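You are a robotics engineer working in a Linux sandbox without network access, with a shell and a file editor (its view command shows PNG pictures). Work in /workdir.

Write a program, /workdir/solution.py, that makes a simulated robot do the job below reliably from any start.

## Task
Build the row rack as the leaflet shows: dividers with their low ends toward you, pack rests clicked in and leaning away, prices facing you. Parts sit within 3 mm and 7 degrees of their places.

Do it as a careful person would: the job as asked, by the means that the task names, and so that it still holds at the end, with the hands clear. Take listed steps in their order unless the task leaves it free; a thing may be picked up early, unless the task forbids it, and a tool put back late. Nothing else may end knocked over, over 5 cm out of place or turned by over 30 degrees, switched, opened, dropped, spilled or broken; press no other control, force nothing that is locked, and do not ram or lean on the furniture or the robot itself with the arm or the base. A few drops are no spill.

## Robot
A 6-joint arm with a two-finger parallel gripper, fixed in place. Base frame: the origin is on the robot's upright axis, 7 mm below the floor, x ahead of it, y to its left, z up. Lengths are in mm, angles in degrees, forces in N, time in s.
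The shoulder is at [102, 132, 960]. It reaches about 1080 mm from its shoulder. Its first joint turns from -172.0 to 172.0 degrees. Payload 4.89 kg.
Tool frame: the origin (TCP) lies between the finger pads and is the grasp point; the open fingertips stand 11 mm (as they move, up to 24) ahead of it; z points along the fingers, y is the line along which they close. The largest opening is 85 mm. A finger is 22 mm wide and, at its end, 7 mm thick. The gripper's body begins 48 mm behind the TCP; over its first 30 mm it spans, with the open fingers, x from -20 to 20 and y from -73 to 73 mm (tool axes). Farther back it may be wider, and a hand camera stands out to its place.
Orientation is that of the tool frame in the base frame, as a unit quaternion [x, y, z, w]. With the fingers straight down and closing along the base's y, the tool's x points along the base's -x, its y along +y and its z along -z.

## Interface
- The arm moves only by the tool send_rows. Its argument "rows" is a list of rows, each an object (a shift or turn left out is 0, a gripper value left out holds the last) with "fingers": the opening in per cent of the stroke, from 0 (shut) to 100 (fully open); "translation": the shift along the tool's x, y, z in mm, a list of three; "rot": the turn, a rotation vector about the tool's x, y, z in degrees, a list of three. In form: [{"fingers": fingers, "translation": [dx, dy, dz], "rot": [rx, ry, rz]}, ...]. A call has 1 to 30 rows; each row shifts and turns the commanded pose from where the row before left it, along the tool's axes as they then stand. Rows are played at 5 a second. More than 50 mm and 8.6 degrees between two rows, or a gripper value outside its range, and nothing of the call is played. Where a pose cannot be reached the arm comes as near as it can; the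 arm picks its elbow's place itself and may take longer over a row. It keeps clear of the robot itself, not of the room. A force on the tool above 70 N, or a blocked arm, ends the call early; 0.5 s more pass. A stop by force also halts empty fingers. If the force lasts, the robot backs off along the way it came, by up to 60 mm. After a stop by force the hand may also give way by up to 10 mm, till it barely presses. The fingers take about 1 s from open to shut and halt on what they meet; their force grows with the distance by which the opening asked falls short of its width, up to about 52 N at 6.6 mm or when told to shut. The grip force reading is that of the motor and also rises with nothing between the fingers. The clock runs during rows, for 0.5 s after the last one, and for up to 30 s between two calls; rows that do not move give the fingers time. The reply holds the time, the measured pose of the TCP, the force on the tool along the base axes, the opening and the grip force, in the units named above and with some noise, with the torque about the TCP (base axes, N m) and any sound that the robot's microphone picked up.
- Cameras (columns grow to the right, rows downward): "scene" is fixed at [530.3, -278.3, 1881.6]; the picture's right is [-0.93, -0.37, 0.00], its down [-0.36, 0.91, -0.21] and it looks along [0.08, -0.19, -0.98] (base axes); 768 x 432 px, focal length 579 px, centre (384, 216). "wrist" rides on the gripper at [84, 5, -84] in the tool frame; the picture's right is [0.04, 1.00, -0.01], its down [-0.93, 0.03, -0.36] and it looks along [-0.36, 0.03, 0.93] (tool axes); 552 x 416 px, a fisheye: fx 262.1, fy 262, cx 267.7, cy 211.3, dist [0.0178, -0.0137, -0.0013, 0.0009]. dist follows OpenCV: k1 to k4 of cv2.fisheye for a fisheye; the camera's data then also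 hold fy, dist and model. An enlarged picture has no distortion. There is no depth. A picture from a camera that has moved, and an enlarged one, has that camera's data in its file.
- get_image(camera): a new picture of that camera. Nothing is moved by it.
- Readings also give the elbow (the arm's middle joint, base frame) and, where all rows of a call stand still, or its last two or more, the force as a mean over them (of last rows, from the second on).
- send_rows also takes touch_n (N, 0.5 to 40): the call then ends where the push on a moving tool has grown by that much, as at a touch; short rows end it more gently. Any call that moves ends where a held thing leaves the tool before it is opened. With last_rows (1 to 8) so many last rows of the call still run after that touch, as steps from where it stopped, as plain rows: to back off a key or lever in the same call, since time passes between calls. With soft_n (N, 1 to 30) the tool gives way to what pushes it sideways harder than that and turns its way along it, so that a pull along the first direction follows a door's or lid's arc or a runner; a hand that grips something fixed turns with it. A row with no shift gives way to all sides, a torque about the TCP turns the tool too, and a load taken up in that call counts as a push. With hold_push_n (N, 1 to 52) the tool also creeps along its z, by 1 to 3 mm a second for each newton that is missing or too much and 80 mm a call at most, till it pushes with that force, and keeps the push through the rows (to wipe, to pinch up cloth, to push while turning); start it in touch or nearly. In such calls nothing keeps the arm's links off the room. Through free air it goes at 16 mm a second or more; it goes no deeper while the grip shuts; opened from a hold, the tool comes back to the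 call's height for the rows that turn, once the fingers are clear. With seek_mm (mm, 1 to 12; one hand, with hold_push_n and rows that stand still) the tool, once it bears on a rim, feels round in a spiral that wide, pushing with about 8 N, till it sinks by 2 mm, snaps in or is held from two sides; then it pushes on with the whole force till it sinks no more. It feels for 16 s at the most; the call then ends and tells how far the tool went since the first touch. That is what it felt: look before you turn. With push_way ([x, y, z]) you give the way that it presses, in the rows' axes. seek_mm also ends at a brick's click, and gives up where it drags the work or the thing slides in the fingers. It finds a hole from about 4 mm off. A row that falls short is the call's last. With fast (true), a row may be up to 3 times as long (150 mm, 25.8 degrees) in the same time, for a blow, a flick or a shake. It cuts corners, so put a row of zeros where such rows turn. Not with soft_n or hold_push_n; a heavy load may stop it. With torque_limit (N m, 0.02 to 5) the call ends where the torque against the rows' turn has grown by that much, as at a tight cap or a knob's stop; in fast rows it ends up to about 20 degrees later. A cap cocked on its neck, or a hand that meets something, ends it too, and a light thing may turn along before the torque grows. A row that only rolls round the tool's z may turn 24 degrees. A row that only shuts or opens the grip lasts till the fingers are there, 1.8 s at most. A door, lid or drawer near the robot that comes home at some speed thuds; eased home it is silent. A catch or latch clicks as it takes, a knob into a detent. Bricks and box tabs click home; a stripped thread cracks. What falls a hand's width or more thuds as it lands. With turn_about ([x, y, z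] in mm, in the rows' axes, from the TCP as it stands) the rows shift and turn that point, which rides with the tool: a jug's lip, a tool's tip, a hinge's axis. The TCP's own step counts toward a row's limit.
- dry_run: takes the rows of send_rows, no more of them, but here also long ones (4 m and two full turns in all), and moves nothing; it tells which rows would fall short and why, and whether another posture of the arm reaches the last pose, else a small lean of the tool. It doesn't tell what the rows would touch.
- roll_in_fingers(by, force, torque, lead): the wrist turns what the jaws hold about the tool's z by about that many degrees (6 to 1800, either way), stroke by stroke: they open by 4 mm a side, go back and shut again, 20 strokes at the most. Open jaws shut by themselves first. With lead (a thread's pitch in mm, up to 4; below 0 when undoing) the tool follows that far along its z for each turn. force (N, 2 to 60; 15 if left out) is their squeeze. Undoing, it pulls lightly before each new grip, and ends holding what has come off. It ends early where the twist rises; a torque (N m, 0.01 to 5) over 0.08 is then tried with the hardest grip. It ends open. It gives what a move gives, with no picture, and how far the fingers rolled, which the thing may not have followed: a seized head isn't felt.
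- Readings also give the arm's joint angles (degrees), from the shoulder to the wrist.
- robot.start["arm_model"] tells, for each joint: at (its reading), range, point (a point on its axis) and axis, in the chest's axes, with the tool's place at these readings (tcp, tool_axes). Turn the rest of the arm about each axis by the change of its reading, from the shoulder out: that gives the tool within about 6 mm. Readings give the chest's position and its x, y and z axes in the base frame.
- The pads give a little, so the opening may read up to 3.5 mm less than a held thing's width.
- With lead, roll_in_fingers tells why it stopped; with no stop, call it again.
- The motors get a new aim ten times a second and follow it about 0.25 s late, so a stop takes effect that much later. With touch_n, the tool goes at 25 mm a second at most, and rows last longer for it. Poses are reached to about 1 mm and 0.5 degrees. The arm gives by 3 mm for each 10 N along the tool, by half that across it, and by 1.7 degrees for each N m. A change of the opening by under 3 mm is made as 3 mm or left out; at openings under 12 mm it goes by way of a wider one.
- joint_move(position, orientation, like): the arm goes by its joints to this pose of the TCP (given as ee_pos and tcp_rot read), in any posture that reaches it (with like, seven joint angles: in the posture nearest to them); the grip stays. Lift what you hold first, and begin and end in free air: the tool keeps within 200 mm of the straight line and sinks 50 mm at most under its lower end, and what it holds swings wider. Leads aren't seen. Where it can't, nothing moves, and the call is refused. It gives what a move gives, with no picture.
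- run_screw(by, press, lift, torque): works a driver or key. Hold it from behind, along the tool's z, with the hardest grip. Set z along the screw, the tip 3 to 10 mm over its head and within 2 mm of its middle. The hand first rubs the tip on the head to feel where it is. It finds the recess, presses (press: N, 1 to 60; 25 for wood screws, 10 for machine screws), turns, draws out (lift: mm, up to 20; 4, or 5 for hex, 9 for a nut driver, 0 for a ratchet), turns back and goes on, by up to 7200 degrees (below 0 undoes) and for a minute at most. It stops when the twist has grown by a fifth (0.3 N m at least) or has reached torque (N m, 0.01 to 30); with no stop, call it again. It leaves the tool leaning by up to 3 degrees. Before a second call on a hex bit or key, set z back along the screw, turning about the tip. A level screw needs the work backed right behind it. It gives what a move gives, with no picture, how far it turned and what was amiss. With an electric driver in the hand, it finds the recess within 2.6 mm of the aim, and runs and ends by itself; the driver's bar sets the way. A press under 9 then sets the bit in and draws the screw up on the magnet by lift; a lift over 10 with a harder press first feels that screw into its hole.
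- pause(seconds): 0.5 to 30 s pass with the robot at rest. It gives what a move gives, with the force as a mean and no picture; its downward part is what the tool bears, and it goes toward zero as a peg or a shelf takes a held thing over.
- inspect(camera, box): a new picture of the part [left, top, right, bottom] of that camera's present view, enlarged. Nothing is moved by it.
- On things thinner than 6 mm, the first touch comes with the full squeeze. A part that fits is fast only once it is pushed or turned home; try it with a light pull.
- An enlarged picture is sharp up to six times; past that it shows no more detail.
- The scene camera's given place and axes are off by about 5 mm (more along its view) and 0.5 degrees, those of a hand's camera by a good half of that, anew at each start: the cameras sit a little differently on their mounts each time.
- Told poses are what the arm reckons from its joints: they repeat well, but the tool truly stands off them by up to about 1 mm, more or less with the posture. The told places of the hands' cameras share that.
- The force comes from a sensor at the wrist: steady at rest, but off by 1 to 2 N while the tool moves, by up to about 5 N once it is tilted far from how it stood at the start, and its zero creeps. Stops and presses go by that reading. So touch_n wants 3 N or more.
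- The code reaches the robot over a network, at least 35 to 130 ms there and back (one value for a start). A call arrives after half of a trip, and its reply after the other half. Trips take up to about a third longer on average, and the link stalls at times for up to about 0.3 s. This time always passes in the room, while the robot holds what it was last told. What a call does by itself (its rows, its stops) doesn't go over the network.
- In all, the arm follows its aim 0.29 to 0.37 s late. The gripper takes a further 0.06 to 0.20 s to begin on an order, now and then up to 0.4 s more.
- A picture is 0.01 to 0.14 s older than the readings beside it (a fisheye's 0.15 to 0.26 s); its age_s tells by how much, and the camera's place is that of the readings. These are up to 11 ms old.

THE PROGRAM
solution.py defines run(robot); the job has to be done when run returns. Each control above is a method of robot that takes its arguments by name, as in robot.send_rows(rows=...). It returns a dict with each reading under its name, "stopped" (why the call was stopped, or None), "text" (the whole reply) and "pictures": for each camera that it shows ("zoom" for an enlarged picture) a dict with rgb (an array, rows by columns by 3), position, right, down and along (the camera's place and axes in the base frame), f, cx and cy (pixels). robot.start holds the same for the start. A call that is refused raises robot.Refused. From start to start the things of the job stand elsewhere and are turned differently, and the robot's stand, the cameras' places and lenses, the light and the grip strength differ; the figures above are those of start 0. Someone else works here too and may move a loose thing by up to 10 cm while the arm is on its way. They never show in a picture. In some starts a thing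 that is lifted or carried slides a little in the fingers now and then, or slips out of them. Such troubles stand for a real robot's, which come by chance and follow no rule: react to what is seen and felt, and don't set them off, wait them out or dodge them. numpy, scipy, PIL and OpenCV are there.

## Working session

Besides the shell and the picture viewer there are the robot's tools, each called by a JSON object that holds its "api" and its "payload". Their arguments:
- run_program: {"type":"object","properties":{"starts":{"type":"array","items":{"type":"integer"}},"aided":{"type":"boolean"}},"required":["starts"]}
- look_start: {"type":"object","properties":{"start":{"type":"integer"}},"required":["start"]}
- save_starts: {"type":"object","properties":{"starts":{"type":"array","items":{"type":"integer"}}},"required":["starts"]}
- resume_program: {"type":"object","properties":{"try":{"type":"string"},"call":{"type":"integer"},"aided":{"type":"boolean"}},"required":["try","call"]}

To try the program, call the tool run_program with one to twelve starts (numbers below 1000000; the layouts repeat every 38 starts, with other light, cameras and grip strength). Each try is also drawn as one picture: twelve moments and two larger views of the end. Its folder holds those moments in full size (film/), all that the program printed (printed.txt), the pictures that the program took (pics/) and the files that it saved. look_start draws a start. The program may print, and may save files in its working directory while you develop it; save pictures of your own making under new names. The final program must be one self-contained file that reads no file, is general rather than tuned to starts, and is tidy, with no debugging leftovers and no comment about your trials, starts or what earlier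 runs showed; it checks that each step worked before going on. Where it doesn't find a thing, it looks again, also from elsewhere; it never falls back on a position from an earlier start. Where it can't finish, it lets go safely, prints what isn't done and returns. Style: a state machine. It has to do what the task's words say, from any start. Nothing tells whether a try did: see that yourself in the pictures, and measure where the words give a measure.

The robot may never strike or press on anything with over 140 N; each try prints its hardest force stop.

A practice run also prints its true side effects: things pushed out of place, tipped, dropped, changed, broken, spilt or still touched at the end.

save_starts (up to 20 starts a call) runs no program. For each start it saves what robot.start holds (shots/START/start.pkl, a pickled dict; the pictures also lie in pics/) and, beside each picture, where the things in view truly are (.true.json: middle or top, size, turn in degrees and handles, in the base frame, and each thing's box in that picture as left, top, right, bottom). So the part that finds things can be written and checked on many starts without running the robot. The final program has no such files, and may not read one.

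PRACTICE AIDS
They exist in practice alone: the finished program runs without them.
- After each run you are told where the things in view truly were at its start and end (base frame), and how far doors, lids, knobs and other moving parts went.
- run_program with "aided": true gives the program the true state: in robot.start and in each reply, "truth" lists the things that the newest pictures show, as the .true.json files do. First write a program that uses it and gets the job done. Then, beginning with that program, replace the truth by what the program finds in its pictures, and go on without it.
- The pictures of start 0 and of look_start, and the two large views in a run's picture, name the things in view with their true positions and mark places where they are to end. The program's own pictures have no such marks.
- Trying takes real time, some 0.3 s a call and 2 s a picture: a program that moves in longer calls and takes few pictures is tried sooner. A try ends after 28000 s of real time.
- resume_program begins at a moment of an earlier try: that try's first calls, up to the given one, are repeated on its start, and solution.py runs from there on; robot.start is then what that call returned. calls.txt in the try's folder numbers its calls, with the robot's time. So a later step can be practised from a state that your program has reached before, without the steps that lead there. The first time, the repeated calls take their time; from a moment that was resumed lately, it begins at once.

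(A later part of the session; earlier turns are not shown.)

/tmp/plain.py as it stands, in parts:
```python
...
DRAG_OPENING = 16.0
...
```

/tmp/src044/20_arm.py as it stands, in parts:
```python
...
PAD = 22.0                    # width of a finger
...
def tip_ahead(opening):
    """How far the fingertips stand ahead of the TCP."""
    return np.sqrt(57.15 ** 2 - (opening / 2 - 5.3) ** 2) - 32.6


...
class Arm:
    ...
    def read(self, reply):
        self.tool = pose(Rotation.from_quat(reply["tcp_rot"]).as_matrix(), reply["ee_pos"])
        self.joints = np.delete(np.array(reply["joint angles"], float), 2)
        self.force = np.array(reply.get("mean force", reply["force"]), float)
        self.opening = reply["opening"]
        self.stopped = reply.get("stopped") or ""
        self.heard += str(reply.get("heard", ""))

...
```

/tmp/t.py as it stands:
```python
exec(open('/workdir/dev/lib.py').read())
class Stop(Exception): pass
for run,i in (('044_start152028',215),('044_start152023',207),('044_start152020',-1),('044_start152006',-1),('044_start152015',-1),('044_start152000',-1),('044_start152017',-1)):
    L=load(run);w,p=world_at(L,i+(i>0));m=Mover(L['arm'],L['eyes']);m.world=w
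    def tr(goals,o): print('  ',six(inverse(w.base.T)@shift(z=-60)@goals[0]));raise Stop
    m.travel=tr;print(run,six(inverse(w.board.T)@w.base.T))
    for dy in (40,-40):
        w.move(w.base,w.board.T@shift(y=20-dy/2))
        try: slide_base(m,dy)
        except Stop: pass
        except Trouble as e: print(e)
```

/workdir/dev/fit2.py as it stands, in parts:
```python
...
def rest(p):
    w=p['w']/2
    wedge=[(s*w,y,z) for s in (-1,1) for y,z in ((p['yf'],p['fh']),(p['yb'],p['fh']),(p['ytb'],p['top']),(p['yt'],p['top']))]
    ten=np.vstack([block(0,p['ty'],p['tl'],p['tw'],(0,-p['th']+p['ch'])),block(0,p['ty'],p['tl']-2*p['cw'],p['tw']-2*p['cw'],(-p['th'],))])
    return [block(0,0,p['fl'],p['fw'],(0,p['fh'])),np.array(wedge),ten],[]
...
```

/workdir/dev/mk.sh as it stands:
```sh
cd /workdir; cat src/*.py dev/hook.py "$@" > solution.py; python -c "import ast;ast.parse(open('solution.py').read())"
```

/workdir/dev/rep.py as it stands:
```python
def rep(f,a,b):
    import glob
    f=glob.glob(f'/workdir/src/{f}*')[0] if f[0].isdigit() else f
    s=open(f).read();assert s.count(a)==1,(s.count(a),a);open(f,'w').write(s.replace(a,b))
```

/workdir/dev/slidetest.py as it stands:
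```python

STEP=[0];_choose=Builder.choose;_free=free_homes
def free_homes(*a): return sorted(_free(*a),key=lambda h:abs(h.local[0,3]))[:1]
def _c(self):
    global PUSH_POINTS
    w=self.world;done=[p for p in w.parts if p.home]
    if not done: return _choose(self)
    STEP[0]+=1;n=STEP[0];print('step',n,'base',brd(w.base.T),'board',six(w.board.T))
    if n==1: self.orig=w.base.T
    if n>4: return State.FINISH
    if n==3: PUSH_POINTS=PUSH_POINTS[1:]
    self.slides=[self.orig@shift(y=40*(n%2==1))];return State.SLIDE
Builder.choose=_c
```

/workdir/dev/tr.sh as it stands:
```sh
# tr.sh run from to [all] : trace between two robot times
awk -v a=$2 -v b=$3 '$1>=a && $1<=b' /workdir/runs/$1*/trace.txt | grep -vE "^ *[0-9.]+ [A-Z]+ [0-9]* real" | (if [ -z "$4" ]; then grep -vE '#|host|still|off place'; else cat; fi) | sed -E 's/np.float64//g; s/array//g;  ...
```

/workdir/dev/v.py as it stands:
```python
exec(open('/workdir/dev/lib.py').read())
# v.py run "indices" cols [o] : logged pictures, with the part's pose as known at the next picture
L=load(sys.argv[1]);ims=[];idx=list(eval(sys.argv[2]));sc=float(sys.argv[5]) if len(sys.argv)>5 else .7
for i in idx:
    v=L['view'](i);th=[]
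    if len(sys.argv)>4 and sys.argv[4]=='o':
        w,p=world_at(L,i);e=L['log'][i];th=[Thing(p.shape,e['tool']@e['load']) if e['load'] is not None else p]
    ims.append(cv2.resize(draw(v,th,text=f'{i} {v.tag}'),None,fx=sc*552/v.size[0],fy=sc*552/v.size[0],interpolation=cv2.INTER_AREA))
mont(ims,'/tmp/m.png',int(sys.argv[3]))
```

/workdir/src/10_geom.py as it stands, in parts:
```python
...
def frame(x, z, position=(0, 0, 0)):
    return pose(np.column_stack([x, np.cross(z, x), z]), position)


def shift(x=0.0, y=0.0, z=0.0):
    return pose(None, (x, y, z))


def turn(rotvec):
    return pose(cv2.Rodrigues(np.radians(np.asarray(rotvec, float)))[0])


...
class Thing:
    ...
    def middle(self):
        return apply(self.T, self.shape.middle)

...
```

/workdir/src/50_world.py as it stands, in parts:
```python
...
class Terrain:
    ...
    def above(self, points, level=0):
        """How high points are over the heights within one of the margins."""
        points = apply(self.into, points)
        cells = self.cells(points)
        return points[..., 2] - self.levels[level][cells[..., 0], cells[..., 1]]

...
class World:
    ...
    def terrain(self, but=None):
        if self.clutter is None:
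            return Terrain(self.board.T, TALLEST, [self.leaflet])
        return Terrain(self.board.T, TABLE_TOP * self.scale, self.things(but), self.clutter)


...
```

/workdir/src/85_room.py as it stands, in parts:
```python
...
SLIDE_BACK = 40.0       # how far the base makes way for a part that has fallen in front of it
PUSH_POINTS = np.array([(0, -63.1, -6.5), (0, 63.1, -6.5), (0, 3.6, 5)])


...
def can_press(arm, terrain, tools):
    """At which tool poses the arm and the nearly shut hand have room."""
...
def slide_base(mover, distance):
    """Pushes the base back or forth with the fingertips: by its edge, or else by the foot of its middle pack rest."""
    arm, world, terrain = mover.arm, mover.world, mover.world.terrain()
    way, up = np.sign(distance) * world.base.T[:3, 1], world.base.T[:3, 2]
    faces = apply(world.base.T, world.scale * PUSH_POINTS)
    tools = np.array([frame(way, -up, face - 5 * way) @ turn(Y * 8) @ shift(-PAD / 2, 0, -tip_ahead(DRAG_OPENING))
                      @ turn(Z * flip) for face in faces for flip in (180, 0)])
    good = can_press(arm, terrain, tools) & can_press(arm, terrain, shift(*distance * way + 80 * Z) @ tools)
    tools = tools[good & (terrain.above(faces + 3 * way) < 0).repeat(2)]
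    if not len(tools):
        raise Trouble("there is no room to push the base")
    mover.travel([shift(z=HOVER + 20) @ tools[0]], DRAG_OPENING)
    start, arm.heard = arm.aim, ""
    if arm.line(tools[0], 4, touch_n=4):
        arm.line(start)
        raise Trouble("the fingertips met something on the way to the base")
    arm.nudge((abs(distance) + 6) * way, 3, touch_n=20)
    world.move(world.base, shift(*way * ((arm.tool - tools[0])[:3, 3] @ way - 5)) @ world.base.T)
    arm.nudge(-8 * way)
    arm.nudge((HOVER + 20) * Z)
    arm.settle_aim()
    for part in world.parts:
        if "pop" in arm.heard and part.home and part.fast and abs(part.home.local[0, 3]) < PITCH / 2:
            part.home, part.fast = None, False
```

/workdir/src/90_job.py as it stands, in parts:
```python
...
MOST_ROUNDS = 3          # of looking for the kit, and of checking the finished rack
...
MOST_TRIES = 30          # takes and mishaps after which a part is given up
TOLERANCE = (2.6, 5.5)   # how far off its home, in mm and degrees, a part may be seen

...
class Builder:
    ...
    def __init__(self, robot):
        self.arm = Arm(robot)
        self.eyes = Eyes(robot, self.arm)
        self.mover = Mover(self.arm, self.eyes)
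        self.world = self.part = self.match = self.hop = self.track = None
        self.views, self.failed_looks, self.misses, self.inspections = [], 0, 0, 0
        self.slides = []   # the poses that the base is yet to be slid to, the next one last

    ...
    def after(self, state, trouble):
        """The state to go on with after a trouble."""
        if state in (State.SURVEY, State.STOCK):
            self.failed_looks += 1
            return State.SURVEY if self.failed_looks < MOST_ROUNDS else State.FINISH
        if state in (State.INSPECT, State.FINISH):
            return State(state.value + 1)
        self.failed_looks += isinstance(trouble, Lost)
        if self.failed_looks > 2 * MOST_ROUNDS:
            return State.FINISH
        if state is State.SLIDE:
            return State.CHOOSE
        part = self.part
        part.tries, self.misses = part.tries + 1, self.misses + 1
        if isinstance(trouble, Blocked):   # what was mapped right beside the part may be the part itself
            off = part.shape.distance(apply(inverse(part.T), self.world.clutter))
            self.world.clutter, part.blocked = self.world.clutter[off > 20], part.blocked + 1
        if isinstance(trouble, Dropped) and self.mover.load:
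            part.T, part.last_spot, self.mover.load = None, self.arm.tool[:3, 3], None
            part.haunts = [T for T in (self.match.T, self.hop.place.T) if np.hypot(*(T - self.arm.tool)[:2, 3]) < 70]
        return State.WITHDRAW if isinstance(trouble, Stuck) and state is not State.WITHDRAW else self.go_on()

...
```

```bash
cd /workdir && python - <<'E'
exec(open('dev/rep.py').read())
rep('85','''PUSH_POINTS = np.array([(0, -63.1, -6.5), (0, 63.1, -6.5), (0, 3.6, 5)])
''','''PUSH_POINTS = np.array([(0, -63.1, -6.5), (0, 63.1, -6.5), (0, 3.6, 5), (0, -49.8, 5)])   # edges, rest and fence
''')
rep('85','''by its edge, or else by the foot of its middle pack rest."""''','''by its edge, or else by the foot of a part in its middle."""''')
E
python /tmp/t.py;  awk 'length>120{print FILENAME": "FNR}' src/*.py; sh dev/mk.sh && python dev/smoke.py 030_start38027:187 | uniq -c | tail; sh dev/mk.sh dev/slidetest.py
```

```text
044_start152028 [-0.8 38.8  0.2  0.  -0.  -0.2]
   [   0.   -81.9   16.3 -123.1  123.1    8.6]
there is no room to push the base
044_start152023 [-1.   3.9 -0.1 -0.1 -0.1  0.1]
   [   0.   -81.3   16.3 -123.1  123.1    8.6]
   [   0.    81.3   16.3  123.1 -123.1    8.6]
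044_start152020 [-0.4 -0.6 -0.2 -0.1 -0.   0. ]
   [   0.   -84.2   16.  -123.1  123.1    8.6]
there is no room to push the base
044_start152006 [-1.  -2.9  0.  -0.   0.   0.3]
   [   0.   -80.5   16.4 -123.1  123.1    8.6]
   [   0.   -29.    27.6  123.1 -123.1    8.6]
044_start152015 [ 0.   2.1 -0.  -0.1  0.  -0.2]
   [   0.   -83.4   16.1 -123.1  123.1    8.6]
   [  -0.    83.4   16.1  123.1 -123.1    8.6]
044_start152000 [-0.3 -0.3 -0.2 -0.   0.   0. ]
   [   0.   -81.6   16.3 -123.1  123.1    8.6]
there is no room to push the base
044_start152017 [-0.5 -1.2 -0.1 -0.  -0.   0.1]
   [   0.   -84.4   16.  -123.1  123.1    8.6]
   [   0.   -32.1   27.9  123.1 -123.1    8.6]
      1 SLIDE: the fingertips met something on the way to the base
      1 The rack is built.
```

```bash
cd /workdir && python - <<'E'
exec(open('dev/rep.py').read())
rep('85','''    tools = np.array([frame(way, -up, face - 5 * way) @ turn(Y * 8) @ shift(-PAD / 2, 0, -tip_ahead(DRAG_OPENING))
                      @ turn(Z * flip) for face in faces for flip in (180, 0)])
    good = can_press(arm, terrain, tools) & can_press(arm, terrain, shift(*distance * way + 80 * Z) @ tools)
    tools = tools[good & (terrain.above(faces + 3 * way) < 0).repeat(2)]
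''','''    faces = faces[terrain.above(faces + 2 * way) < 0]
    tools = np.array([frame(way, -up, face - 5 * way) @ turn(Y * tilt) @ shift(-PAD / 2, 0, -tip_ahead(DRAG_OPENING))
                      @ turn(Z * flip) for face in faces for tilt in (8, 2) for flip in (180, 0)])
    lifted = shift(*abs(distance) * way + 80 * Z) @ tools
    tools = tools[can_press(arm, terrain, tools) & can_press(arm, terrain, lifted)]
''')
E
python /tmp/t.py;  awk 'length>120{print FILENAME": "FNR}' src/*.py; sh dev/mk.sh dev/slidetest.py
```

```text
044_start152028 [-0.8 38.8  0.2  0.  -0.  -0.2]
   [   0.   -81.9   16.3 -123.1  123.1    8.6]
   [  -0.    79.5   17.6  126.3 -126.3    2.2]
044_start152023 [-1.   3.9 -0.1 -0.1 -0.1  0.1]
   [   0.   -81.3   16.3 -123.1  123.1    8.6]
   [   0.    81.3   16.3  123.1 -123.1    8.6]
044_start152020 [-0.4 -0.6 -0.2 -0.1 -0.   0. ]
   [   0.   -84.2   16.  -123.1  123.1    8.6]
   [   0.   -31.9   27.9  123.1 -123.1    8.6]
044_start152006 [-1.  -2.9  0.  -0.   0.   0.3]
   [   0.   -80.5   16.4 -123.1  123.1    8.6]
   [   0.    78.1   17.8  126.3 -126.3    2.2]
044_start152015 [ 0.   2.1 -0.  -0.1  0.  -0.2]
   [   0.   -83.4   16.1 -123.1  123.1    8.6]
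   [  -0.    83.4   16.1  123.1 -123.1    8.6]
044_start152000 [-0.3 -0.3 -0.2 -0.   0.   0. ]
   [   0.   -81.6   16.3 -123.1  123.1    8.6]
   [   0.   -29.8   27.7  123.1 -123.1    8.6]
044_start152017 [-0.5 -1.2 -0.1 -0.  -0.   0.1]
   [   0.   -84.4   16.  -123.1  123.1    8.6]
   [   0.    82.    17.4  126.3 -126.3    2.2]
```

{"api": "run_program", "payload": {"starts": [152023,152017,152006]}}

```text
start 152023: the program ran to its end; ended at 376 s after 287 calls; force stops 0; side effects: none; picture: runs/046_start152023/film.png
truly, at the start (base frame, mm): row divider middle [745.0, 429.0, 795.0], turned 169.0 degrees; row divider middle [736.0, 383.0, 795.0], turned 169.0 degrees; row divider middle [660.0, -23.0, 795.0], turned 169.0 degrees; row divider middle [651.0, -69.0, 795.0], turned 169.0 degrees; price fence middle [585.0, 88.0, 779.0], turned 78.0 degrees; price fence middle [598.0, 183.0, 779.0], turned 71.0 degrees; price fence middle [641.0, 310.0, 781.0], turned 79.0 degrees; pack rest middle [900.0, 427.0, 764.0], turned 56.0 degrees; pack rest middle [816.0, -254.0, 755.0], turned 22.0 degrees; pack rest middle [418.0, -242.0, 771.0], turned 49.0 degrees; row rack parts board middle [726.0, 175.0, 761.0], turned -101.0 degrees; row rack base middle [758.0, 169.0, 765.0], turned -101.0 degrees; glue shelf middle [393.0, 267.0, 759.0], turned 160.0 degrees
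truly, at the end (base frame, mm): row divider middle [745.0, 429.0, 795.0], turned 169.0 degrees; row divider middle [736.0, 383.0, 795.0], turned 169.0 degrees; row divider middle [660.0, -23.0, 795.0], turned 169.0 degrees; row divider middle [651.0, -69.0, 795.0], turned 169.0 degrees; price fence middle [585.0, 88.0, 779.0], turned 78.0 degrees; price fence middle [598.0, 183.0, 779.0], turned 71.0 degrees; price fence middle [641.0, 310.0, 781.0], turned 79.0 degrees; pack rest middle [900.0, 427.0, 764.0], turned 56.0 degrees; pack rest middle [816.0, -254.0, 755.0], turned 22.0 degrees; pack rest middle [778.0, 165.0, 803.0], turned -100.0 degrees; glue shelf middle [393.0, 267.0, 759.0], turned 160.0 degrees; row rack parts board middle [726.0, 175.0, 761.0], turned -101.0 degrees
step 1 base [-0.1  0.9 -0.1 -0.1 -0.1  0. ] board [ 756.6  169.1  774.4   -0.1    0.  -100.5]
step 2 base [-0.6 37.3 -0.1 -0.1 -0.   0.2] board [ 757.4  168.3  774.4   -0.1    0.  -100.6]
step 3 base [ 0.2  1.8 -0.1 -0.1 -0.   0.5] board [ 757.8  168.8  774.4   -0.1   -0.  -100.6]
step 4 base [-0.3 37.4 -0.1 -0.1 -0.   0.4] board [ 757.6  168.4  774.3   -0.    -0.  -100.6]
step 5 base [ 0.1  2.  -0.1 -0.1 -0.   0.3] board [ 757.6  169.   774.3   -0.1   -0.  -100.5]
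Not fitted: pack rest, pack rest, divider, divider, divider, divider, fence, fence, fence

start 152017: the program ran to its end; ended at 408 s after 309 calls; force stops 0; side effects: none; picture: runs/046_start152017/film.png
truly, at the start (base frame, mm): row divider middle [595.0, 364.0, 787.0], turned -176.0 degrees; row divider middle [599.0, 315.0, 787.0], turned -176.0 degrees; row divider middle [629.0, -118.0, 787.0], turned -176.0 degrees; row divider middle [632.0, -167.0, 787.0], turned -176.0 degrees; price fence middle [521.0, 216.0, 773.0], turned -86.0 degrees; price fence middle [538.0, -30.0, 773.0], turned 94.0 degrees; price fence middle [530.0, 93.0, 773.0], turned -86.0 degrees; pack rest middle [651.0, 437.0, 746.0], turned 106.0 degrees; pack rest middle [831.0, -156.0, 751.0], turned -73.0 degrees; pack rest middle [619.0, -217.0, 752.0], turned 98.0 degrees; row rack parts board middle [643.0, 101.0, 751.0], turned -86.0 degrees; row rack base middle [678.0, 103.0, 756.0], turned -86.0 degrees; row rack leaflet middle [908.0, 119.0, 876.0], turned -86.0 degrees
truly, at the end (base frame, mm): row divider middle [595.0, 364.0, 787.0], turned -176.0 degrees; row divider middle [599.0, 315.0, 787.0], turned -176.0 degrees; row divider middle [629.0, -118.0, 787.0], turned -176.0 degrees; row divider middle [632.0, -167.0, 787.0], turned -176.0 degrees; price fence middle [522.0, 216.0, 773.0], turned -86.0 degrees; price fence middle [538.0, -30.0, 773.0], turned 94.0 degrees; price fence middle [530.0, 93.0, 773.0], turned -86.0 degrees; pack rest middle [697.0, 104.0, 796.0], turned -86.0 degrees; pack rest middle [831.0, -156.0, 751.0], turned -73.0 degrees; pack rest middle [619.0, -218.0, 751.0], turned 98.0 degrees; row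 rack parts board middle [643.0, 101.0, 751.0], turned -86.0 degrees; row rack base middle [677.0, 103.0, 756.0], turned -86.0 degrees
step 1 base [-1.  -0.4 -0.1 -0.   0.   0.1] board [678.1 102.5 765.2   0.    0.1 -86.2]
step 2 base [ 0.1 37.4 -0.1 -0.   0.   0. ] board [677.9 103.8 765.3   0.    0.  -86.1]
step 3 base [-0.1  1.3 -0.1 -0.   0.  -0.3] board [677.8 103.6 765.3   0.1   0.  -86.2]
step 4 base [-0.3 37.1 -0.1 -0.   0.  -0.3] board [677.6 103.4 765.3   0.1   0.  -86.2]
step 5 base [-0.   0.  -0.1 -0.   0.  -0.2] board [677.8 103.5 765.3   0.1   0.  -86.2]
Not fitted: pack rest, pack rest, divider, divider, divider, divider, fence, fence, fence

start 152006: the program ran to its end; ended at 413 s after 313 calls; force stops 0; side effects: none; picture: runs/046_start152006/film.png
truly, at the start (base frame, mm): row divider middle [769.0, -342.0, 788.0], turned 131.0 degrees; row divider middle [734.0, -372.0, 788.0], turned 131.0 degrees; row divider middle [426.0, -637.0, 788.0], turned 131.0 degrees; row divider middle [391.0, -668.0, 788.0], turned 131.0 degrees; price fence middle [441.0, -520.0, 775.0], turned -139.0 degrees; price fence middle [529.0, -445.0, 775.0], turned -139.0 degrees; price fence middle [616.0, -369.0, 775.0], turned 41.0 degrees; pack rest middle [854.0, -377.0, 755.0], turned -45.0 degrees; pack rest middle [490.0, -830.0, 754.0], turned -99.0 degrees; pack rest middle [265.0, -645.0, 749.0], turned 75.0 degrees; row rack parts board middle [598.0, -526.0, 754.0], turned -139.0 degrees; row rack base middle [619.0, -550.0, 759.0], turned -139.0 degrees
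truly, at the end (base frame, mm): row divider middle [770.0, -342.0, 788.0], turned 131.0 degrees; row divider middle [734.0, -372.0, 788.0], turned 131.0 degrees; row divider middle [426.0, -638.0, 788.0], turned 131.0 degrees; row divider middle [391.0, -668.0, 788.0], turned 131.0 degrees; price fence middle [441.0, -521.0, 775.0], turned -139.0 degrees; price fence middle [529.0, -445.0, 775.0], turned -139.0 degrees; price fence middle [616.0, -370.0, 775.0], turned 41.0 degrees; pack rest middle [854.0, -377.0, 755.0], turned -45.0 degrees; pack rest middle [491.0, -830.0, 754.0], turned -99.0 degrees; pack rest middle [630.0, -563.0, 796.0], turned -139.0 degrees
step 1 base [ 0.5 -1.2  0.1 -0.   0.  -0.1] board [ 619.4 -550.3  766.1   -0.    -0.1 -139.3]
step 2 base [ 0.5 36.8  0.1 -0.   0.  -0.1] board [ 620.  -550.7  766.2   -0.    -0.1 -139.1]
step 3 base [ 0.6 -0.8  0.1 -0.   0.  -0.1] board [ 620.1 -550.7  766.2   -0.    -0.1 -139.1]
step 4 base [ 0.8 37.   0.1 -0.   0.  -0.2] board [ 619.6 -550.8  766.1   -0.    -0.1 -139.1]
step 5 base [ 0.6 -1.9  0.1 -0.   0.   0.1] board [ 620.2 -550.8  766.2   -0.    -0.  -139.1]
Not fitted: pack rest, pack rest, divider, divider, divider, divider, fence, fence, fence
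```

```bash
cd /workdir && for f in runs/03[7-9]*/printed.txt runs/04[0-4]*/printed.txt; do grep -q "rack is built" $f && wc -l < $f; done | sort -n | tail -4 | tr '\n' ' '; python - <<'E'
exec(open('dev/rep.py').read())
rep('90','''        self.failed_looks += isinstance(trouble, Lost)
        if self.failed_looks > 2 * MOST_ROUNDS:
''','''        self.mishaps, self.failed_looks = self.mishaps + 1, self.failed_looks + isinstance(trouble, Lost)
        if self.mishaps > MOST_MISHAPS or self.failed_looks > 2 * MOST_ROUNDS:
''')
rep('90','''        self.views, self.failed_looks, self.misses, self.inspections = [], 0, 0, 0
''','''        self.failed_looks = self.misses = self.mishaps = self.inspections = 0
        self.views = []
''')
rep('90','''TOLERANCE = (2.6''','''MOST_MISHAPS = 40        # mishaps in all, after which the job is given up
TOLERANCE = (2.6''')
E
awk 'length>120{print FILENAME": "FNR}' src/*.py; sh dev/mk.sh && python dev/smoke.py 030_start38027:187 | uniq -c | tail
```

```text
8 10 13 13       1 SLIDE: the fingertips met something on the way to the base
      1 The rack is built.
```

{"api": "run_program", "payload": {"starts": [152023,152014,152028,152027,152032,152033,152037,190009,190011,190021,190030,190035]}}

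```text
start 152023: the program ran to its end; ended at 1789 s after 1118 calls; force stops 0; side effects: none; picture: runs/047_start152023/film.png
truly, at the start (base frame, mm): row divider middle [745.0, 429.0, 795.0], turned 169.0 degrees; row divider middle [736.0, 383.0, 795.0], turned 169.0 degrees; row divider middle [660.0, -23.0, 795.0], turned 169.0 degrees; row divider middle [651.0, -69.0, 795.0], turned 169.0 degrees; price fence middle [585.0, 88.0, 779.0], turned 78.0 degrees; price fence middle [598.0, 183.0, 779.0], turned 71.0 degrees; price fence middle [641.0, 310.0, 781.0], turned 79.0 degrees; pack rest middle [900.0, 427.0, 764.0], turned 56.0 degrees; pack rest middle [816.0, -254.0, 755.0], turned 22.0 degrees; pack rest middle [418.0, -242.0, 771.0], turned 49.0 degrees; row rack parts board middle [726.0, 175.0, 761.0], turned -101.0 degrees; row rack base middle [758.0, 169.0, 765.0], turned -101.0 degrees; glue shelf middle [393.0, 267.0, 759.0], turned 160.0 degrees
truly, at the end (base frame, mm): row divider middle [804.0, 315.0, 799.0], turned -15.0 degrees; row divider middle [754.0, 126.0, 799.0], turned -15.0 degrees; row divider middle [779.0, 219.0, 799.0], turned -15.0 degrees; row divider middle [729.0, 30.0, 799.0], turned -15.0 degrees; price fence middle [738.0, 284.0, 785.0], turned -105.0 degrees; price fence middle [712.0, 187.0, 785.0], turned -105.0 degrees; price fence middle [687.0, 91.0, 785.0], turned -105.0 degrees; pack rest middle [755.0, 73.0, 803.0], turned -105.0 degrees; pack rest middle [781.0, 169.0, 803.0], turned -105.0 degrees; pack rest middle [806.0, 265.0, 803.0], turned -104.0 degrees; glue shelf middle [393.0, 267.0, 759.0], turned 160.0 degrees; stand plinth middle [472.0, -286.0, 806.0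], turned 58.0 degrees; row rack base middle [762.0, 174.0, 765.0], turned -105.0 degrees; row rack parts board middle [788.0, 169.0, 761.0], turned -103.0 degrees
PUT: the divider did not go in
PUT: the part slipped out of the fingers
PUT: the part slipped out of the fingers
PUT: the part slipped out of the fingers
PUT: the part slipped out of the fingers
PUT: the part slipped out of the fingers
PUT: the place has been moved
The rack is built.

start 152014: the program ran to its end; ended at 1069 s after 689 calls; force stops 0; side effects: none; picture: runs/047_start152014/film.png
truly, at the start (base frame, mm): row divider middle [634.0, 417.0, 786.0], turned 178.0 degrees; row divider middle [632.0, 369.0, 786.0], turned -2.0 degrees; row divider middle [619.0, -58.0, 786.0], turned 178.0 degrees; row divider middle [617.0, -106.0, 786.0], turned 178.0 degrees; price fence middle [524.0, 170.0, 769.0], turned 81.0 degrees; price fence middle [539.0, 37.0, 772.0], turned 88.0 degrees; price fence middle [547.0, 279.0, 772.0], turned 88.0 degrees; pack rest middle [779.0, 437.0, 754.0], turned -91.0 degrees; pack rest middle [739.0, -132.0, 754.0], turned 67.0 degrees; pack rest middle [630.0, -174.0, 749.0], turned -120.0 degrees; yellow t-shirt middle [755.0, -301.0, 775.0], its own corners (two of the hem, then the upper outer ends) [[671.0, -288.0, 740.0], [762.0, -273.0, 740.0], [768.0, -402.0, 739.0], [699.0, -224.0, 739.0]], the middle of its top edge [840.0, -372.0, 745.0], 17% lying open
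truly, at the end (base frame, mm): row divider middle [697.0, 306.0, 790.0], turned -2.0 degrees; row divider middle [694.0, 203.0, 790.0], turned -2.0 degrees; row divider middle [687.0, 1.0, 790.0], turned -2.0 degrees; row divider middle [690.0, 101.0, 790.0], turned -2.0 degrees; price fence middle [639.0, 257.0, 776.0], turned -92.0 degrees; price fence middle [636.0, 155.0, 776.0], turned -92.0 degrees; price fence middle [633.0, 53.0, 776.0], turned -92.0 degrees; pack rest middle [704.0, 50.0, 794.0], turned -92.0 degrees; pack rest middle [711.0, 255.0, 794.0], turned -92.0 degrees; pack rest middle [707.0, 153.0, 794.0], turned -92.0 degrees
The rack is built.

start 152028: the program ran to its end; ended at 1240 s after 800 calls; force stops 0; side effects: none; picture: runs/047_start152028/film.png
truly, at the start (base frame, mm): row divider middle [516.0, 570.0, 777.0], turned -168.0 degrees; row divider middle [535.0, 509.0, 774.0], turned -167.0 degrees; row divider middle [608.0, 116.0, 777.0], turned -168.0 degrees; row divider middle [618.0, 70.0, 777.0], turned -168.0 degrees; price fence middle [488.0, 304.0, 763.0], turned 102.0 degrees; price fence middle [464.0, 420.0, 763.0], turned -78.0 degrees; price fence middle [528.0, 174.0, 760.0], turned -80.0 degrees; pack rest middle [607.0, 666.0, 737.0], turned -95.0 degrees; pack rest middle [693.0, 84.0, 745.0], turned -179.0 degrees; pack rest middle [479.0, 78.0, 741.0], turned 11.0 degrees; row rack base middle [627.0, 332.0, 747.0], turned -78.0 degrees; row rack parts board middle [594.0, 325.0, 742.0], turned -78.0 degrees; row rack leaflet middle [856.0, 373.0, 869.0], turned -78.0 degrees
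truly, at the end (base frame, mm): row divider middle [598.0, 475.0, 781.0], turned 10.0 degrees; row divider middle [615.0, 376.0, 781.0], turned 10.0 degrees; row divider middle [650.0, 181.0, 781.0], turned 10.0 degrees; row divider middle [632.0, 278.0, 781.0], turned 10.0 degrees; price fence middle [553.0, 416.0, 767.0], turned -80.0 degrees; price fence middle [570.0, 318.0, 767.0], turned -80.0 degrees; price fence middle [587.0, 219.0, 767.0], turned -80.0 degrees; pack rest middle [657.0, 231.0, 785.0], turned -79.0 degrees; pack rest middle [639.0, 330.0, 785.0], turned -80.0 degrees; pack rest middle [622.0, 429.0, 785.0], turned -80.0 degrees; row rack parts board middle [595.0, 323.0, 742.0], turned -78.0 degrees; row rack base middle [621.0, 327.0, 747.0], turned -80.0 degrees; yellow t-shirt middle [797.0, -95.0, 767.0], its own corners (two of the hem, then the upper outer ends) [[713.0, -102.0, 732.0], [798.0, -66.0, 732.0], [833.0, -191.0, 731.0], [725.0, -33.0, 731.0]], the middle of its top edge [897.0, -145.0, 737.0], 17% lying open
The rack is built.

start 152027: the program ran to its end; ended at 1090 s after 740 calls; force stops 0; side effects: none; picture: runs/047_start152027/film.png
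truly, at the start (base frame, mm): row divider middle [685.0, 392.0, 779.0], turned 172.0 degrees; row divider middle [678.0, 345.0, 779.0], turned 172.0 degrees; row divider middle [624.0, -70.0, 779.0], turned 172.0 degrees; row divider middle [617.0, -118.0, 779.0], turned 172.0 degrees; price fence middle [571.0, 148.0, 765.0], turned 82.0 degrees; price fence middle [586.0, 266.0, 765.0], turned 82.0 degrees; price fence middle [555.0, 30.0, 765.0], turned 82.0 degrees; pack rest middle [773.0, 319.0, 753.0], turned -145.0 degrees; pack rest middle [684.0, -186.0, 739.0], turned 85.0 degrees; pack rest middle [493.0, -163.0, 739.0], turned 45.0 degrees; row rack parts board middle [679.0, 133.0, 744.0], turned -98.0 degrees; row rack base middle [712.0, 129.0, 749.0], turned -98.0 degrees; row rack leaflet middle [955.0, 79.0, 855.0], turned -98.0 degrees
truly, at the end (base frame, mm): row divider middle [736.0, 279.0, 782.0], turned -8.0 degrees; row divider middle [723.0, 180.0, 782.0], turned -8.0 degrees; row divider middle [697.0, -22.0, 782.0], turned -8.0 degrees; row divider middle [710.0, 77.0, 782.0], turned -8.0 degrees; price fence middle [675.0, 236.0, 769.0], turned -97.0 degrees; price fence middle [662.0, 136.0, 769.0], turned -98.0 degrees; price fence middle [648.0, 36.0, 769.0], turned -98.0 degrees; pack rest middle [745.0, 227.0, 787.0], turned -97.0 degrees; pack rest middle [731.0, 127.0, 787.0], turned -97.0 degrees; pack rest middle [718.0, 27.0, 787.0], turned -97.0 degrees; row rack parts board middle [680.0, 133.0, 744.0], turned -98.0 degrees
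SURVEY: the pictures of the base do not agree
The rack is built.

start 152032: the program ran to its end; ended at 1126 s after 735 calls; force stops 0; side effects: none; picture: runs/047_start152032/film.png
truly, at the start (base frame, mm): row divider middle [797.0, -60.0, 779.0], turned 141.0 degrees; row divider middle [768.0, -96.0, 779.0], turned 141.0 degrees; row divider middle [512.0, -414.0, 779.0], turned 141.0 degrees; row divider middle [483.0, -450.0, 779.0], turned 141.0 degrees; price fence middle [579.0, -205.0, 766.0], turned 51.0 degrees; price fence middle [506.0, -296.0, 766.0], turned 51.0 degrees; price fence middle [652.0, -115.0, 766.0], turned 51.0 degrees; pack rest middle [931.0, -78.0, 740.0], turned -115.0 degrees; pack rest middle [536.0, -510.0, 748.0], turned -36.0 degrees; pack rest middle [339.0, -326.0, 740.0], turned -96.0 degrees; row rack parts board middle [662.0, -272.0, 745.0], turned -129.0 degrees; row rack base middle [687.0, -293.0, 750.0], turned -129.0 degrees
truly, at the end (base frame, mm): row divider middle [783.0, -179.0, 783.0], turned -39.0 degrees; row divider middle [722.0, -255.0, 783.0], turned -39.0 degrees; row divider middle [598.0, -410.0, 783.0], turned -39.0 degrees; row divider middle [659.0, -333.0, 783.0], turned -39.0 degrees; price fence middle [710.0, -184.0, 769.0], turned -129.0 degrees; price fence middle [648.0, -261.0, 769.0], turned -129.0 degrees; price fence middle [587.0, -337.0, 769.0], turned -129.0 degrees; pack rest middle [640.0, -381.0, 787.0], turned -128.0 degrees; pack rest middle [763.0, -228.0, 787.0], turned -129.0 degrees; pack rest middle [702.0, -304.0, 787.0], turned -129.0 degrees
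The rack is built.

start 152033: the program ran to its end; ended at 1059 s after 671 calls; force stops 0; side effects: none; picture: runs/047_start152033/film.png
truly, at the start (base frame, mm): row divider middle [862.0, -137.0, 776.0], turned 141.0 degrees; row divider middle [832.0, -174.0, 776.0], turned 141.0 degrees; row divider middle [574.0, -492.0, 776.0], turned 141.0 degrees; row divider middle [545.0, -528.0, 776.0], turned -39.0 degrees; price fence middle [707.0, -182.0, 760.0], turned 51.0 degrees; price fence middle [559.0, -363.0, 760.0], turned 52.0 degrees; price fence middle [642.0, -283.0, 763.0], turned 51.0 degrees; pack rest middle [1039.0, -177.0, 737.0], turned 58.0 degrees; pack rest middle [568.0, -626.0, 737.0], turned -130.0 degrees; pack rest middle [414.0, -510.0, 737.0], turned 18.0 degrees; yellow t-shirt middle [529.0, -773.0, 767.0], its own corners (two of the hem, then the upper outer ends) [[470.0, -713.0, 732.0], [552.0, -756.0, 732.0], [478.0, -862.0, 731.0], [531.0, -679.0, 731.0]], the middle of its top edge [554.0, -882.0, 737.0], 17% lying open
truly, at the end (base frame, mm): row divider middle [844.0, -257.0, 780.0], turned -39.0 degrees; row divider middle [782.0, -335.0, 780.0], turned -39.0 degrees; row divider middle [659.0, -488.0, 780.0], turned -39.0 degrees; row divider middle [721.0, -411.0, 780.0], turned -39.0 degrees; price fence middle [771.0, -262.0, 766.0], turned -129.0 degrees; price fence middle [709.0, -338.0, 766.0], turned -129.0 degrees; price fence middle [647.0, -415.0, 766.0], turned -129.0 degrees; pack rest middle [701.0, -459.0, 784.0], turned -129.0 degrees; pack rest middle [763.0, -382.0, 784.0], turned -129.0 degrees; pack rest middle [825.0, -305.0, 784.0], turned -129.0 degrees
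The rack is built.

start 152037: the program ran to its end; ended at 1107 s after 732 calls; force stops 0; side effects: none; picture: runs/047_start152037/film.png
truly, at the start (base frame, mm): row divider middle [849.0, -136.0, 789.0], turned 140.0 degrees; row divider middle [819.0, -171.0, 789.0], turned 140.0 degrees; row divider middle [555.0, -486.0, 789.0], turned -40.0 degrees; row divider middle [525.0, -522.0, 789.0], turned 140.0 degrees; price fence middle [613.0, -272.0, 772.0], turned 51.0 degrees; price fence middle [532.0, -352.0, 772.0], turned 65.0 degrees; price fence middle [701.0, -188.0, 775.0], turned 50.0 degrees; pack rest middle [983.0, -225.0, 757.0], turned 136.0 degrees; pack rest middle [552.0, -628.0, 749.0], turned -139.0 degrees; pack rest middle [425.0, -473.0, 757.0], turned 10.0 degrees
truly, at the end (base frame, mm): row divider middle [831.0, -257.0, 792.0], turned -40.0 degrees; row divider middle [768.0, -333.0, 792.0], turned -40.0 degrees; row divider middle [642.0, -483.0, 792.0], turned -40.0 degrees; row divider middle [704.0, -409.0, 792.0], turned -40.0 degrees; price fence middle [757.0, -260.0, 779.0], turned -130.0 degrees; price fence middle [694.0, -336.0, 779.0], turned -130.0 degrees; price fence middle [631.0, -412.0, 779.0], turned -130.0 degrees; pack rest middle [684.0, -456.0, 797.0], turned -130.0 degrees; pack rest middle [747.0, -380.0, 797.0], turned -130.0 degrees; pack rest middle [811.0, -304.0, 797.0], turned -130.0 degrees
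PUT: the part slipped out of the fingers
PUT: the part slipped out of the fingers
The rack is built.

start 190009: the program ran to its end; ended at 1280 s after 812 calls; force stops 0; side effects: none; picture: runs/047_start190009/film.png
truly, at the start (base frame, mm): row divider middle [920.0, -329.0, 792.0], turned 122.0 degrees; row divider middle [879.0, -354.0, 792.0], turned 122.0 degrees; row divider middle [509.0, -581.0, 792.0], turned 122.0 degrees; row divider middle [467.0, -607.0, 792.0], turned 122.0 degrees; price fence middle [650.0, -397.0, 777.0], turned 32.0 degrees; price fence middle [545.0, -461.0, 777.0], turned 32.0 degrees; price fence middle [755.0, -332.0, 777.0], turned 32.0 degrees; pack rest middle [959.0, -499.0, 759.0], turned 92.0 degrees; pack rest middle [510.0, -758.0, 757.0], turned -81.0 degrees; pack rest middle [203.0, -734.0, 750.0], turned -50.0 degrees; stand pillar middle [519.0, -223.0, 752.0], turned -136.0 degrees
truly, at the end (base frame, mm): row divider middle [776.0, -498.0, 796.0], turned -57.0 degrees; row divider middle [690.0, -554.0, 796.0], turned -57.0 degrees; row divider middle [862.0, -442.0, 796.0], turned -57.0 degrees; row divider middle [603.0, -610.0, 796.0], turned -57.0 degrees; price fence middle [789.0, -421.0, 781.0], turned -147.0 degrees; price fence middle [701.0, -478.0, 781.0], turned -147.0 degrees; price fence middle [613.0, -535.0, 781.0], turned -147.0 degrees; pack rest middle [654.0, -596.0, 800.0], turned -147.0 degrees; pack rest middle [829.0, -482.0, 800.0], turned -147.0 degrees; pack rest middle [741.0, -539.0, 800.0], turned -147.0 degrees; stand pillar middle [519.0, -223.0, 752.0], turned -136.0 degrees
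PUT: the pack rest did not go in
PUT: the part slipped out of the fingers
PUT: the fence did not go in
RETHINK: the part slipped out of the fingers
The rack is built.

start 190011: the program ran to its end; ended at 1208 s after 773 calls; force stops 0; side effects: none; picture: runs/047_start190011/film.png
truly, at the start (base frame, mm): row divider middle [800.0, -313.0, 783.0], turned -44.0 degrees; row divider middle [767.0, -347.0, 783.0], turned -44.0 degrees; row divider middle [473.0, -648.0, 783.0], turned -44.0 degrees; row divider middle [440.0, -682.0, 783.0], turned -44.0 degrees; price fence middle [561.0, -440.0, 769.0], turned -134.0 degrees; price fence middle [478.0, -525.0, 769.0], turned -134.0 degrees; price fence middle [645.0, -355.0, 769.0], turned -134.0 degrees; pack rest middle [967.0, -380.0, 742.0], turned 56.0 degrees; pack rest middle [540.0, -816.0, 750.0], turned -44.0 degrees; pack rest middle [322.0, -674.0, 742.0], turned 2.0 degrees; stand pillar middle [484.0, -612.0, 753.0], turned -117.0 degrees; yellow t-shirt middle [407.0, -921.0, 773.0], its own corners (two of the hem, then the upper outer ends) [[354.0, -855.0, 737.0], [431.0, -906.0, 737.0], [348.0, -1005.0, 736.0], [417.0, -827.0, 737.0]], the middle of its top edge [422.0, -1031.0, 742.0], 17% lying open
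truly, at the end (base frame, mm): row divider middle [773.0, -430.0, 790.0], turned -44.0 degrees; row divider middle [702.0, -502.0, 795.0], turned -44.0 degrees; row divider middle [561.0, -647.0, 806.0], turned -44.0 degrees; row divider middle [632.0, -575.0, 800.0], turned -44.0 degrees; price fence middle [696.0, -429.0, 775.0], turned -134.0 degrees; price fence middle [625.0, -502.0, 780.0], turned -134.0 degrees; price fence middle [555.0, -574.0, 785.0], turned -134.0 degrees; pack rest middle [747.0, -478.0, 798.0], turned -135.0 degrees; pack rest middle [606.0, -622.0, 809.0], turned -134.0 degrees; pack rest middle [677.0, -550.0, 803.0], turned -134.0 degrees; stand pillar middle [485.0, -612.0, 753.0], turned -117.0 degrees
PUT: the part slipped out of the fingers
The rack is built.

start 190021: the program ran to its end; ended at 912 s after 639 calls; force stops 0; side effects: none; picture: runs/047_start190021/film.png
truly, at the start (base frame, mm): row divider middle [831.0, -165.0, 792.0], turned 146.0 degrees; row divider middle [804.0, -204.0, 792.0], turned 146.0 degrees; row divider middle [571.0, -546.0, 792.0], turned 146.0 degrees; row divider middle [544.0, -584.0, 792.0], turned 146.0 degrees; price fence middle [621.0, -330.0, 778.0], turned 56.0 degrees; price fence middle [555.0, -427.0, 778.0], turned 55.0 degrees; price fence middle [679.0, -222.0, 775.0], turned 54.0 degrees; pack rest middle [913.0, -153.0, 757.0], turned -164.0 degrees; pack rest middle [691.0, -678.0, 761.0], turned -152.0 degrees; pack rest middle [406.0, -532.0, 752.0], turned -14.0 degrees; glue shelf middle [483.0, -37.0, 755.0], turned -144.0 degrees
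truly, at the end (base frame, mm): row divider middle [826.0, -288.0, 796.0], turned -36.0 degrees; row divider middle [768.0, -368.0, 796.0], turned -36.0 degrees; row divider middle [650.0, -531.0, 796.0], turned -36.0 degrees; row divider middle [707.0, -452.0, 796.0], turned -36.0 degrees; price fence middle [753.0, -298.0, 782.0], turned -126.0 degrees; price fence middle [694.0, -378.0, 782.0], turned -126.0 degrees; price fence middle [635.0, -459.0, 782.0], turned -126.0 degrees; pack rest middle [692.0, -500.0, 800.0], turned -126.0 degrees; pack rest middle [808.0, -338.0, 800.0], turned -126.0 degrees; pack rest middle [750.0, -419.0, 800.0], turned -126.0 degrees; glue shelf middle [483.0, -37.0, 755.0], turned -144.0 degrees
PUT: the part slipped out of the fingers
The rack is built.

start 190030: the program ran to its end; ended at 1003 s after 663 calls; force stops 0; side effects: none; picture: runs/047_start190030/film.png
truly, at the start (base frame, mm): row divider middle [659.0, 468.0, 785.0], turned -2.0 degrees; row divider middle [657.0, 419.0, 785.0], turned -2.0 degrees; row divider middle [639.0, -15.0, 785.0], turned -2.0 degrees; row divider middle [637.0, -64.0, 785.0], turned -2.0 degrees; price fence middle [565.0, 206.0, 771.0], turned -92.0 degrees; price fence middle [560.0, 83.0, 771.0], turned -92.0 degrees; price fence middle [569.0, 329.0, 771.0], turned -92.0 degrees; pack rest middle [791.0, 381.0, 752.0], turned -122.0 degrees; pack rest middle [731.0, -16.0, 752.0], turned 171.0 degrees; pack rest middle [533.0, -107.0, 749.0], turned 77.0 degrees; row rack parts board middle [678.0, 201.0, 749.0], turned -92.0 degrees; row rack base middle [712.0, 200.0, 754.0], turned -92.0 degrees
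truly, at the end (base frame, mm): row divider middle [722.0, 356.0, 789.0], turned -2.0 degrees; row divider middle [718.0, 252.0, 789.0], turned -2.0 degrees; row divider middle [711.0, 43.0, 789.0], turned -2.0 degrees; row divider middle [715.0, 148.0, 789.0], turned -2.0 degrees; price fence middle [663.0, 306.0, 775.0], turned -92.0 degrees; price fence middle [659.0, 201.0, 775.0], turned -92.0 degrees; price fence middle [655.0, 98.0, 775.0], turned -92.0 degrees; pack rest middle [736.0, 304.0, 794.0], turned -92.0 degrees; pack rest middle [728.0, 95.0, 794.0], turned -92.0 degrees; pack rest middle [732.0, 199.0, 794.0], turned -92.0 degrees
The rack is built.

start 190035: the program ran to its end; ended at 1092 s after 724 calls; force stops 0; side effects: none; picture: runs/047_start190035/film.png
truly, at the start (base frame, mm): row divider middle [693.0, 374.0, 786.0], turned -180.0 degrees; row divider middle [693.0, 327.0, 786.0], turned -180.0 degrees; row divider middle [694.0, -83.0, 786.0], turned -180.0 degrees; row divider middle [694.0, -129.0, 786.0], turned -180.0 degrees; price fence middle [614.0, 122.0, 772.0], turned 90.0 degrees; price fence middle [614.0, 239.0, 772.0], turned -90.0 degrees; price fence middle [614.0, 6.0, 772.0], turned -90.0 degrees; pack rest middle [797.0, 421.0, 752.0], turned -172.0 degrees; pack rest middle [845.0, -179.0, 751.0], turned -1.0 degrees; pack rest middle [650.0, -198.0, 746.0], turned 88.0 degrees; glue shelf middle [389.0, -184.0, 750.0], turned -46.0 degrees; row rack parts board middle [721.0, 122.0, 752.0], turned -90.0 degrees; row rack base middle [754.0, 122.0, 756.0], turned -90.0 degrees
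truly, at the end (base frame, mm): row divider middle [757.0, 272.0, 789.0], turned 0.0 degrees; row divider middle [758.0, 170.0, 789.0], turned 0.0 degrees; row divider middle [758.0, -24.0, 789.0], turned 0.0 degrees; row divider middle [758.0, 73.0, 789.0], turned 0.0 degrees; price fence middle [703.0, 221.0, 776.0], turned -90.0 degrees; price fence middle [703.0, 122.0, 776.0], turned -90.0 degrees; price fence middle [704.0, 23.0, 776.0], turned -90.0 degrees; pack rest middle [773.0, 122.0, 794.0], turned -90.0 degrees; pack rest middle [773.0, 24.0, 794.0], turned -90.0 degrees; pack rest middle [772.0, 221.0, 794.0], turned -90.0 degrees; glue shelf middle [389.0, -184.0, 750.0], turned -46.0 degrees
PUT: the divider did not go in
PUT: the divider did not go in
The rack is built.
```

```bash
cd /workdir; grep -nE '!!|SLIDE|DRAG' runs/047_start152023/trace.txt | cut -c1-100; grep host runs/047_start152023/trace.txt | sed -E 's/ +/ /g' | tail -14
```

```text
296: 722.3 !! PUT: the divider did not go in
330: 780.2 !! PUT: the part slipped out of the fingers
430: 980.0 !! PUT: the part slipped out of the fingers
452:1060.5 SLIDE 8 real 1678
474:1118.5 !! PUT: the part slipped out of the fingers
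497:1195.3 DRAG 8 real 1853
528:1304.2 !! PUT: the part slipped out of the fingers
576:1430.7 !! PUT: the part slipped out of the fingers
609:1535.5 !! PUT: the place has been moved
679:1732.4 SLIDE  real 2532
699:1771.3 !! The rack is built.
1084.3 host True [183, 184, 185] [0.89 0.65 0.9 ] [-0.4 -0.2 -0. 0. -0. 0.6]
1386.5 host True [243] [0.84 0.52 0.84] [-0. -0.6 0. 0. -0. 0. ]
1526.5 host False [264] [0.22 0.18 0.13] [ 0. 0. -0. 0. -0. 0.]
1535.5 host False [265, 266, 267] [0.23 0.38 0.3 ] [-0. 0. 0. 0. 0. 0.]
1535.5 host True [265, 266, 267] [0.62 0.6 0.86] [-4.5 62.1 0. 0. -0. -2.4]
1535.5 host False [265, 266, 267] [0.18 0.12 0.22] [ 0. 0. -0. 0. -0. 0.]
1535.5 host True [265, 266, 267] [0.36 0.48 0.67] [-2.3 60.7 0.1 -0. -0. -2.5]
1574.3 host True [270] [0.77 0.54 0.76] [-0. 0.2 0. -0. 0. 0.1]
1618.4 host True [272, 273, 271] [0.84 0.48 0.88] [-2. -0.9 -0. 0. -0. -0.4]
1710.3 host True [290] [0.95 0.95 0.95] [ 0.3 -0. -0. -0. 0. -0.1]
1732.4 host True [293, 291, 292] [0.96 0.9 0.95] [-0. -0.2 -0. 0. 0. 0.1]
1762.1 host True [294, 295, 296] [0.88 0.88 0.66] [ 0.4 -0.1 0. 0. -0. -0. ]
1762.1 host True [294, 295, 296] [0.87 0.51 0.89] [ 1.1 0.6 -0. -0. 0. -1.2]
1771.3 host True [297, 298, 299] [0.77 0.46 0.77] [-0.2 -0.1 -0. 0. 0. 0.1]
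```

```bash
cd /workdir && sh dev/tr.sh 047_start152023 1425 1620 a | grep -v "match 0\.[0-7]" | head -70; sh dev/tr.sh 047_start152023 1732 1770 a; python dev/v.py 047_start152023 "252,258,260,263,264,265" 3
```

```text
1426.2 #925 4 {'touch_n': 15} [-0.2 0.7 18.4] F [-1. 0.8 -2.8] o 3.5 
1426.2 took [-0.2 0. 0.2 0. 0.1 0. ]
1430.7 #927 30 F [-2.2 1.4 -1.1] o 0.0 st 18: the held thing left the 
1430.7 !! PUT: the part slipped out of the fingers
1501.0 price True
1501.0 plan 11 grip 9 w 4 cost 0 tilt 76 -> home [ 0. -51. -10.] tilt 16 0.8s
1511.5 still True 263 0.75
1514.7 #977 12 {'touch_n': 6} [-0.4 -0.2 -0.5] F [-1.3 0.8 -0.9] o 15.9 
1516.1 #978 1 [-0.3 1.6 -0.4] F [ 2. 0.3 -2. ] o 4.1 
1517.9 #979 4 {'touch_n': 15} [-0.4 -0.2 17.5] F [-1.2 0.7 -2.8] o 3.5 
1517.9 took [0.5 0. 0.3 0. 0.1 0. ]
1526.5 host False [264] [0.22 0.18 0.13] [ 0. 0. -0. 0. -0. 0.]
1535.5 host False [265, 266, 267] [0.23 0.38 0.3 ] [-0. 0. 0. 0. 0. 0.]
1535.5 host True [265, 266, 267] [0.62 0.6 0.86] [-4.5 62.1 0. 0. -0. -2.4]
1535.5 host False [265, 266, 267] [0.18 0.12 0.22] [ 0. 0. -0. 0. -0. 0.]
1535.5 host True [265, 266, 267] [0.36 0.48 0.67] [-2.3 60.7 0.1 -0. -0. -2.5]
1535.5 !! PUT: the place has been moved
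1570.2 load 0.96 268 in tool [ 2.6 -0. -1.1 -0. -1.8 -0.1]
1570.2 load 0.92 269 in tool [ 2.3 -0.2 -0.7 0.1 -1.8 -0.1]
1574.3 host True [270] [0.77 0.54 0.76] [-0. 0.2 0. -0. 0. 0.1]
1575.9 #1000 3 [ 0.3 0.6 31.2] F [-0. 0.4 -1.2] o 3.5 
1577.6 #1001 5 {'touch_n': 8} [ 0.1 0.7 13.8] F [-0.8 0.3 -0.9] o 3.5 
1579.2 #1002 10 {'touch_n': 6} [-0.1 0.5 8.5] F [-0.4 0.6 -1.1] o 3.5 st 5: the force on the tool ch 
1580.3 #1003 2 {'touch_n': 8} [-0.7 -0.8 13.9] F [ 0. 0.7 -1.7] o 3.5 
1581.9 #1004 10 {'touch_n': 6} [-0.4 -0.6 8.2] F [-0.1 0.5 -1.9] o 3.5 st 5: the force on the tool ch 
1599.9 #1005 5 {'hold_push_n': 9, 'seek_mm': 3} [-1.7 -0.5 -0.8] F [-0.1 0.8 5.7] o 4.1 
1599.9 lower True [-1.7 -0.6 -0.8 -0.1 0. -0.7]
1601.2 #1006 3 [-1.2 -0.2 -0.6] F [-3.9 8.4 0.8] o 4.1 
1602.5 #1007 3 [-1.2 -0.6 -0.5] F [-1.4 4.9 -1.9] o 4.1 
1603.9 #1008 3 [-1.2 -0.7 -0.7] F [-0.9 4.1 -0.5] o 3.5 
1605.2 #1009 3 [-1.4 -0.8 -0.2] F [-0.7 1.6 -2.3] o 3.5 
1606.3 #1010 1 [-1.4 -0.7 -0.2] F [-0.5 0.7 -1.3] o 15.9 
1608.5 #1011 7 [-0.7 -1.5 39.9] F [ 0. 0.8 -1.6] o 15.9 
1618.4 match 0.96 [271, 272, 273] [ 0.5 -14.1 -10.6 0.2 -0. -0.9] 
1618.4 price True
1618.4 host True [272, 273, 271] [0.84 0.48 0.88] [-2. -0.9 -0. 0. -0. -0.4]
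1618.4 off place [ 0.5 0.4 -0.5 0.3 0. -0.3]
1732.4 match 0.96 [291, 292, 293] [ 99.2 -15.5 -10.6 -0.2 -0.1 -0.7] 
1732.4 price True
1732.4 host True [293, 291, 292] [0.96 0.9 0.95] [-0. -0.2 -0. 0. 0. 0.1]
1732.4 off place [-0.4 0.2 -0.7 -0.1 0. -0. ]
1740.8 #1094 18 {'touch_n': 4} F [ 0.4 0.4 -0.6] o 16.5 
1747.5 #1095 30 {'touch_n': 20} F [ 9.1 -0.6 1.6] o 16.5 
1749.7 #1096 7 {'touch_n': 20} F [6.7 0.1 1. ] o 16.5 
1762.1 host True [294, 295, 296] [0.88 0.88 0.66] [ 0.4 -0.1 0. 0. -0. -0. ]
1762.1 host True [294, 295, 296] [0.87 0.51 0.89] [ 1.1 0.6 -0. -0. 0. -1.2]
```

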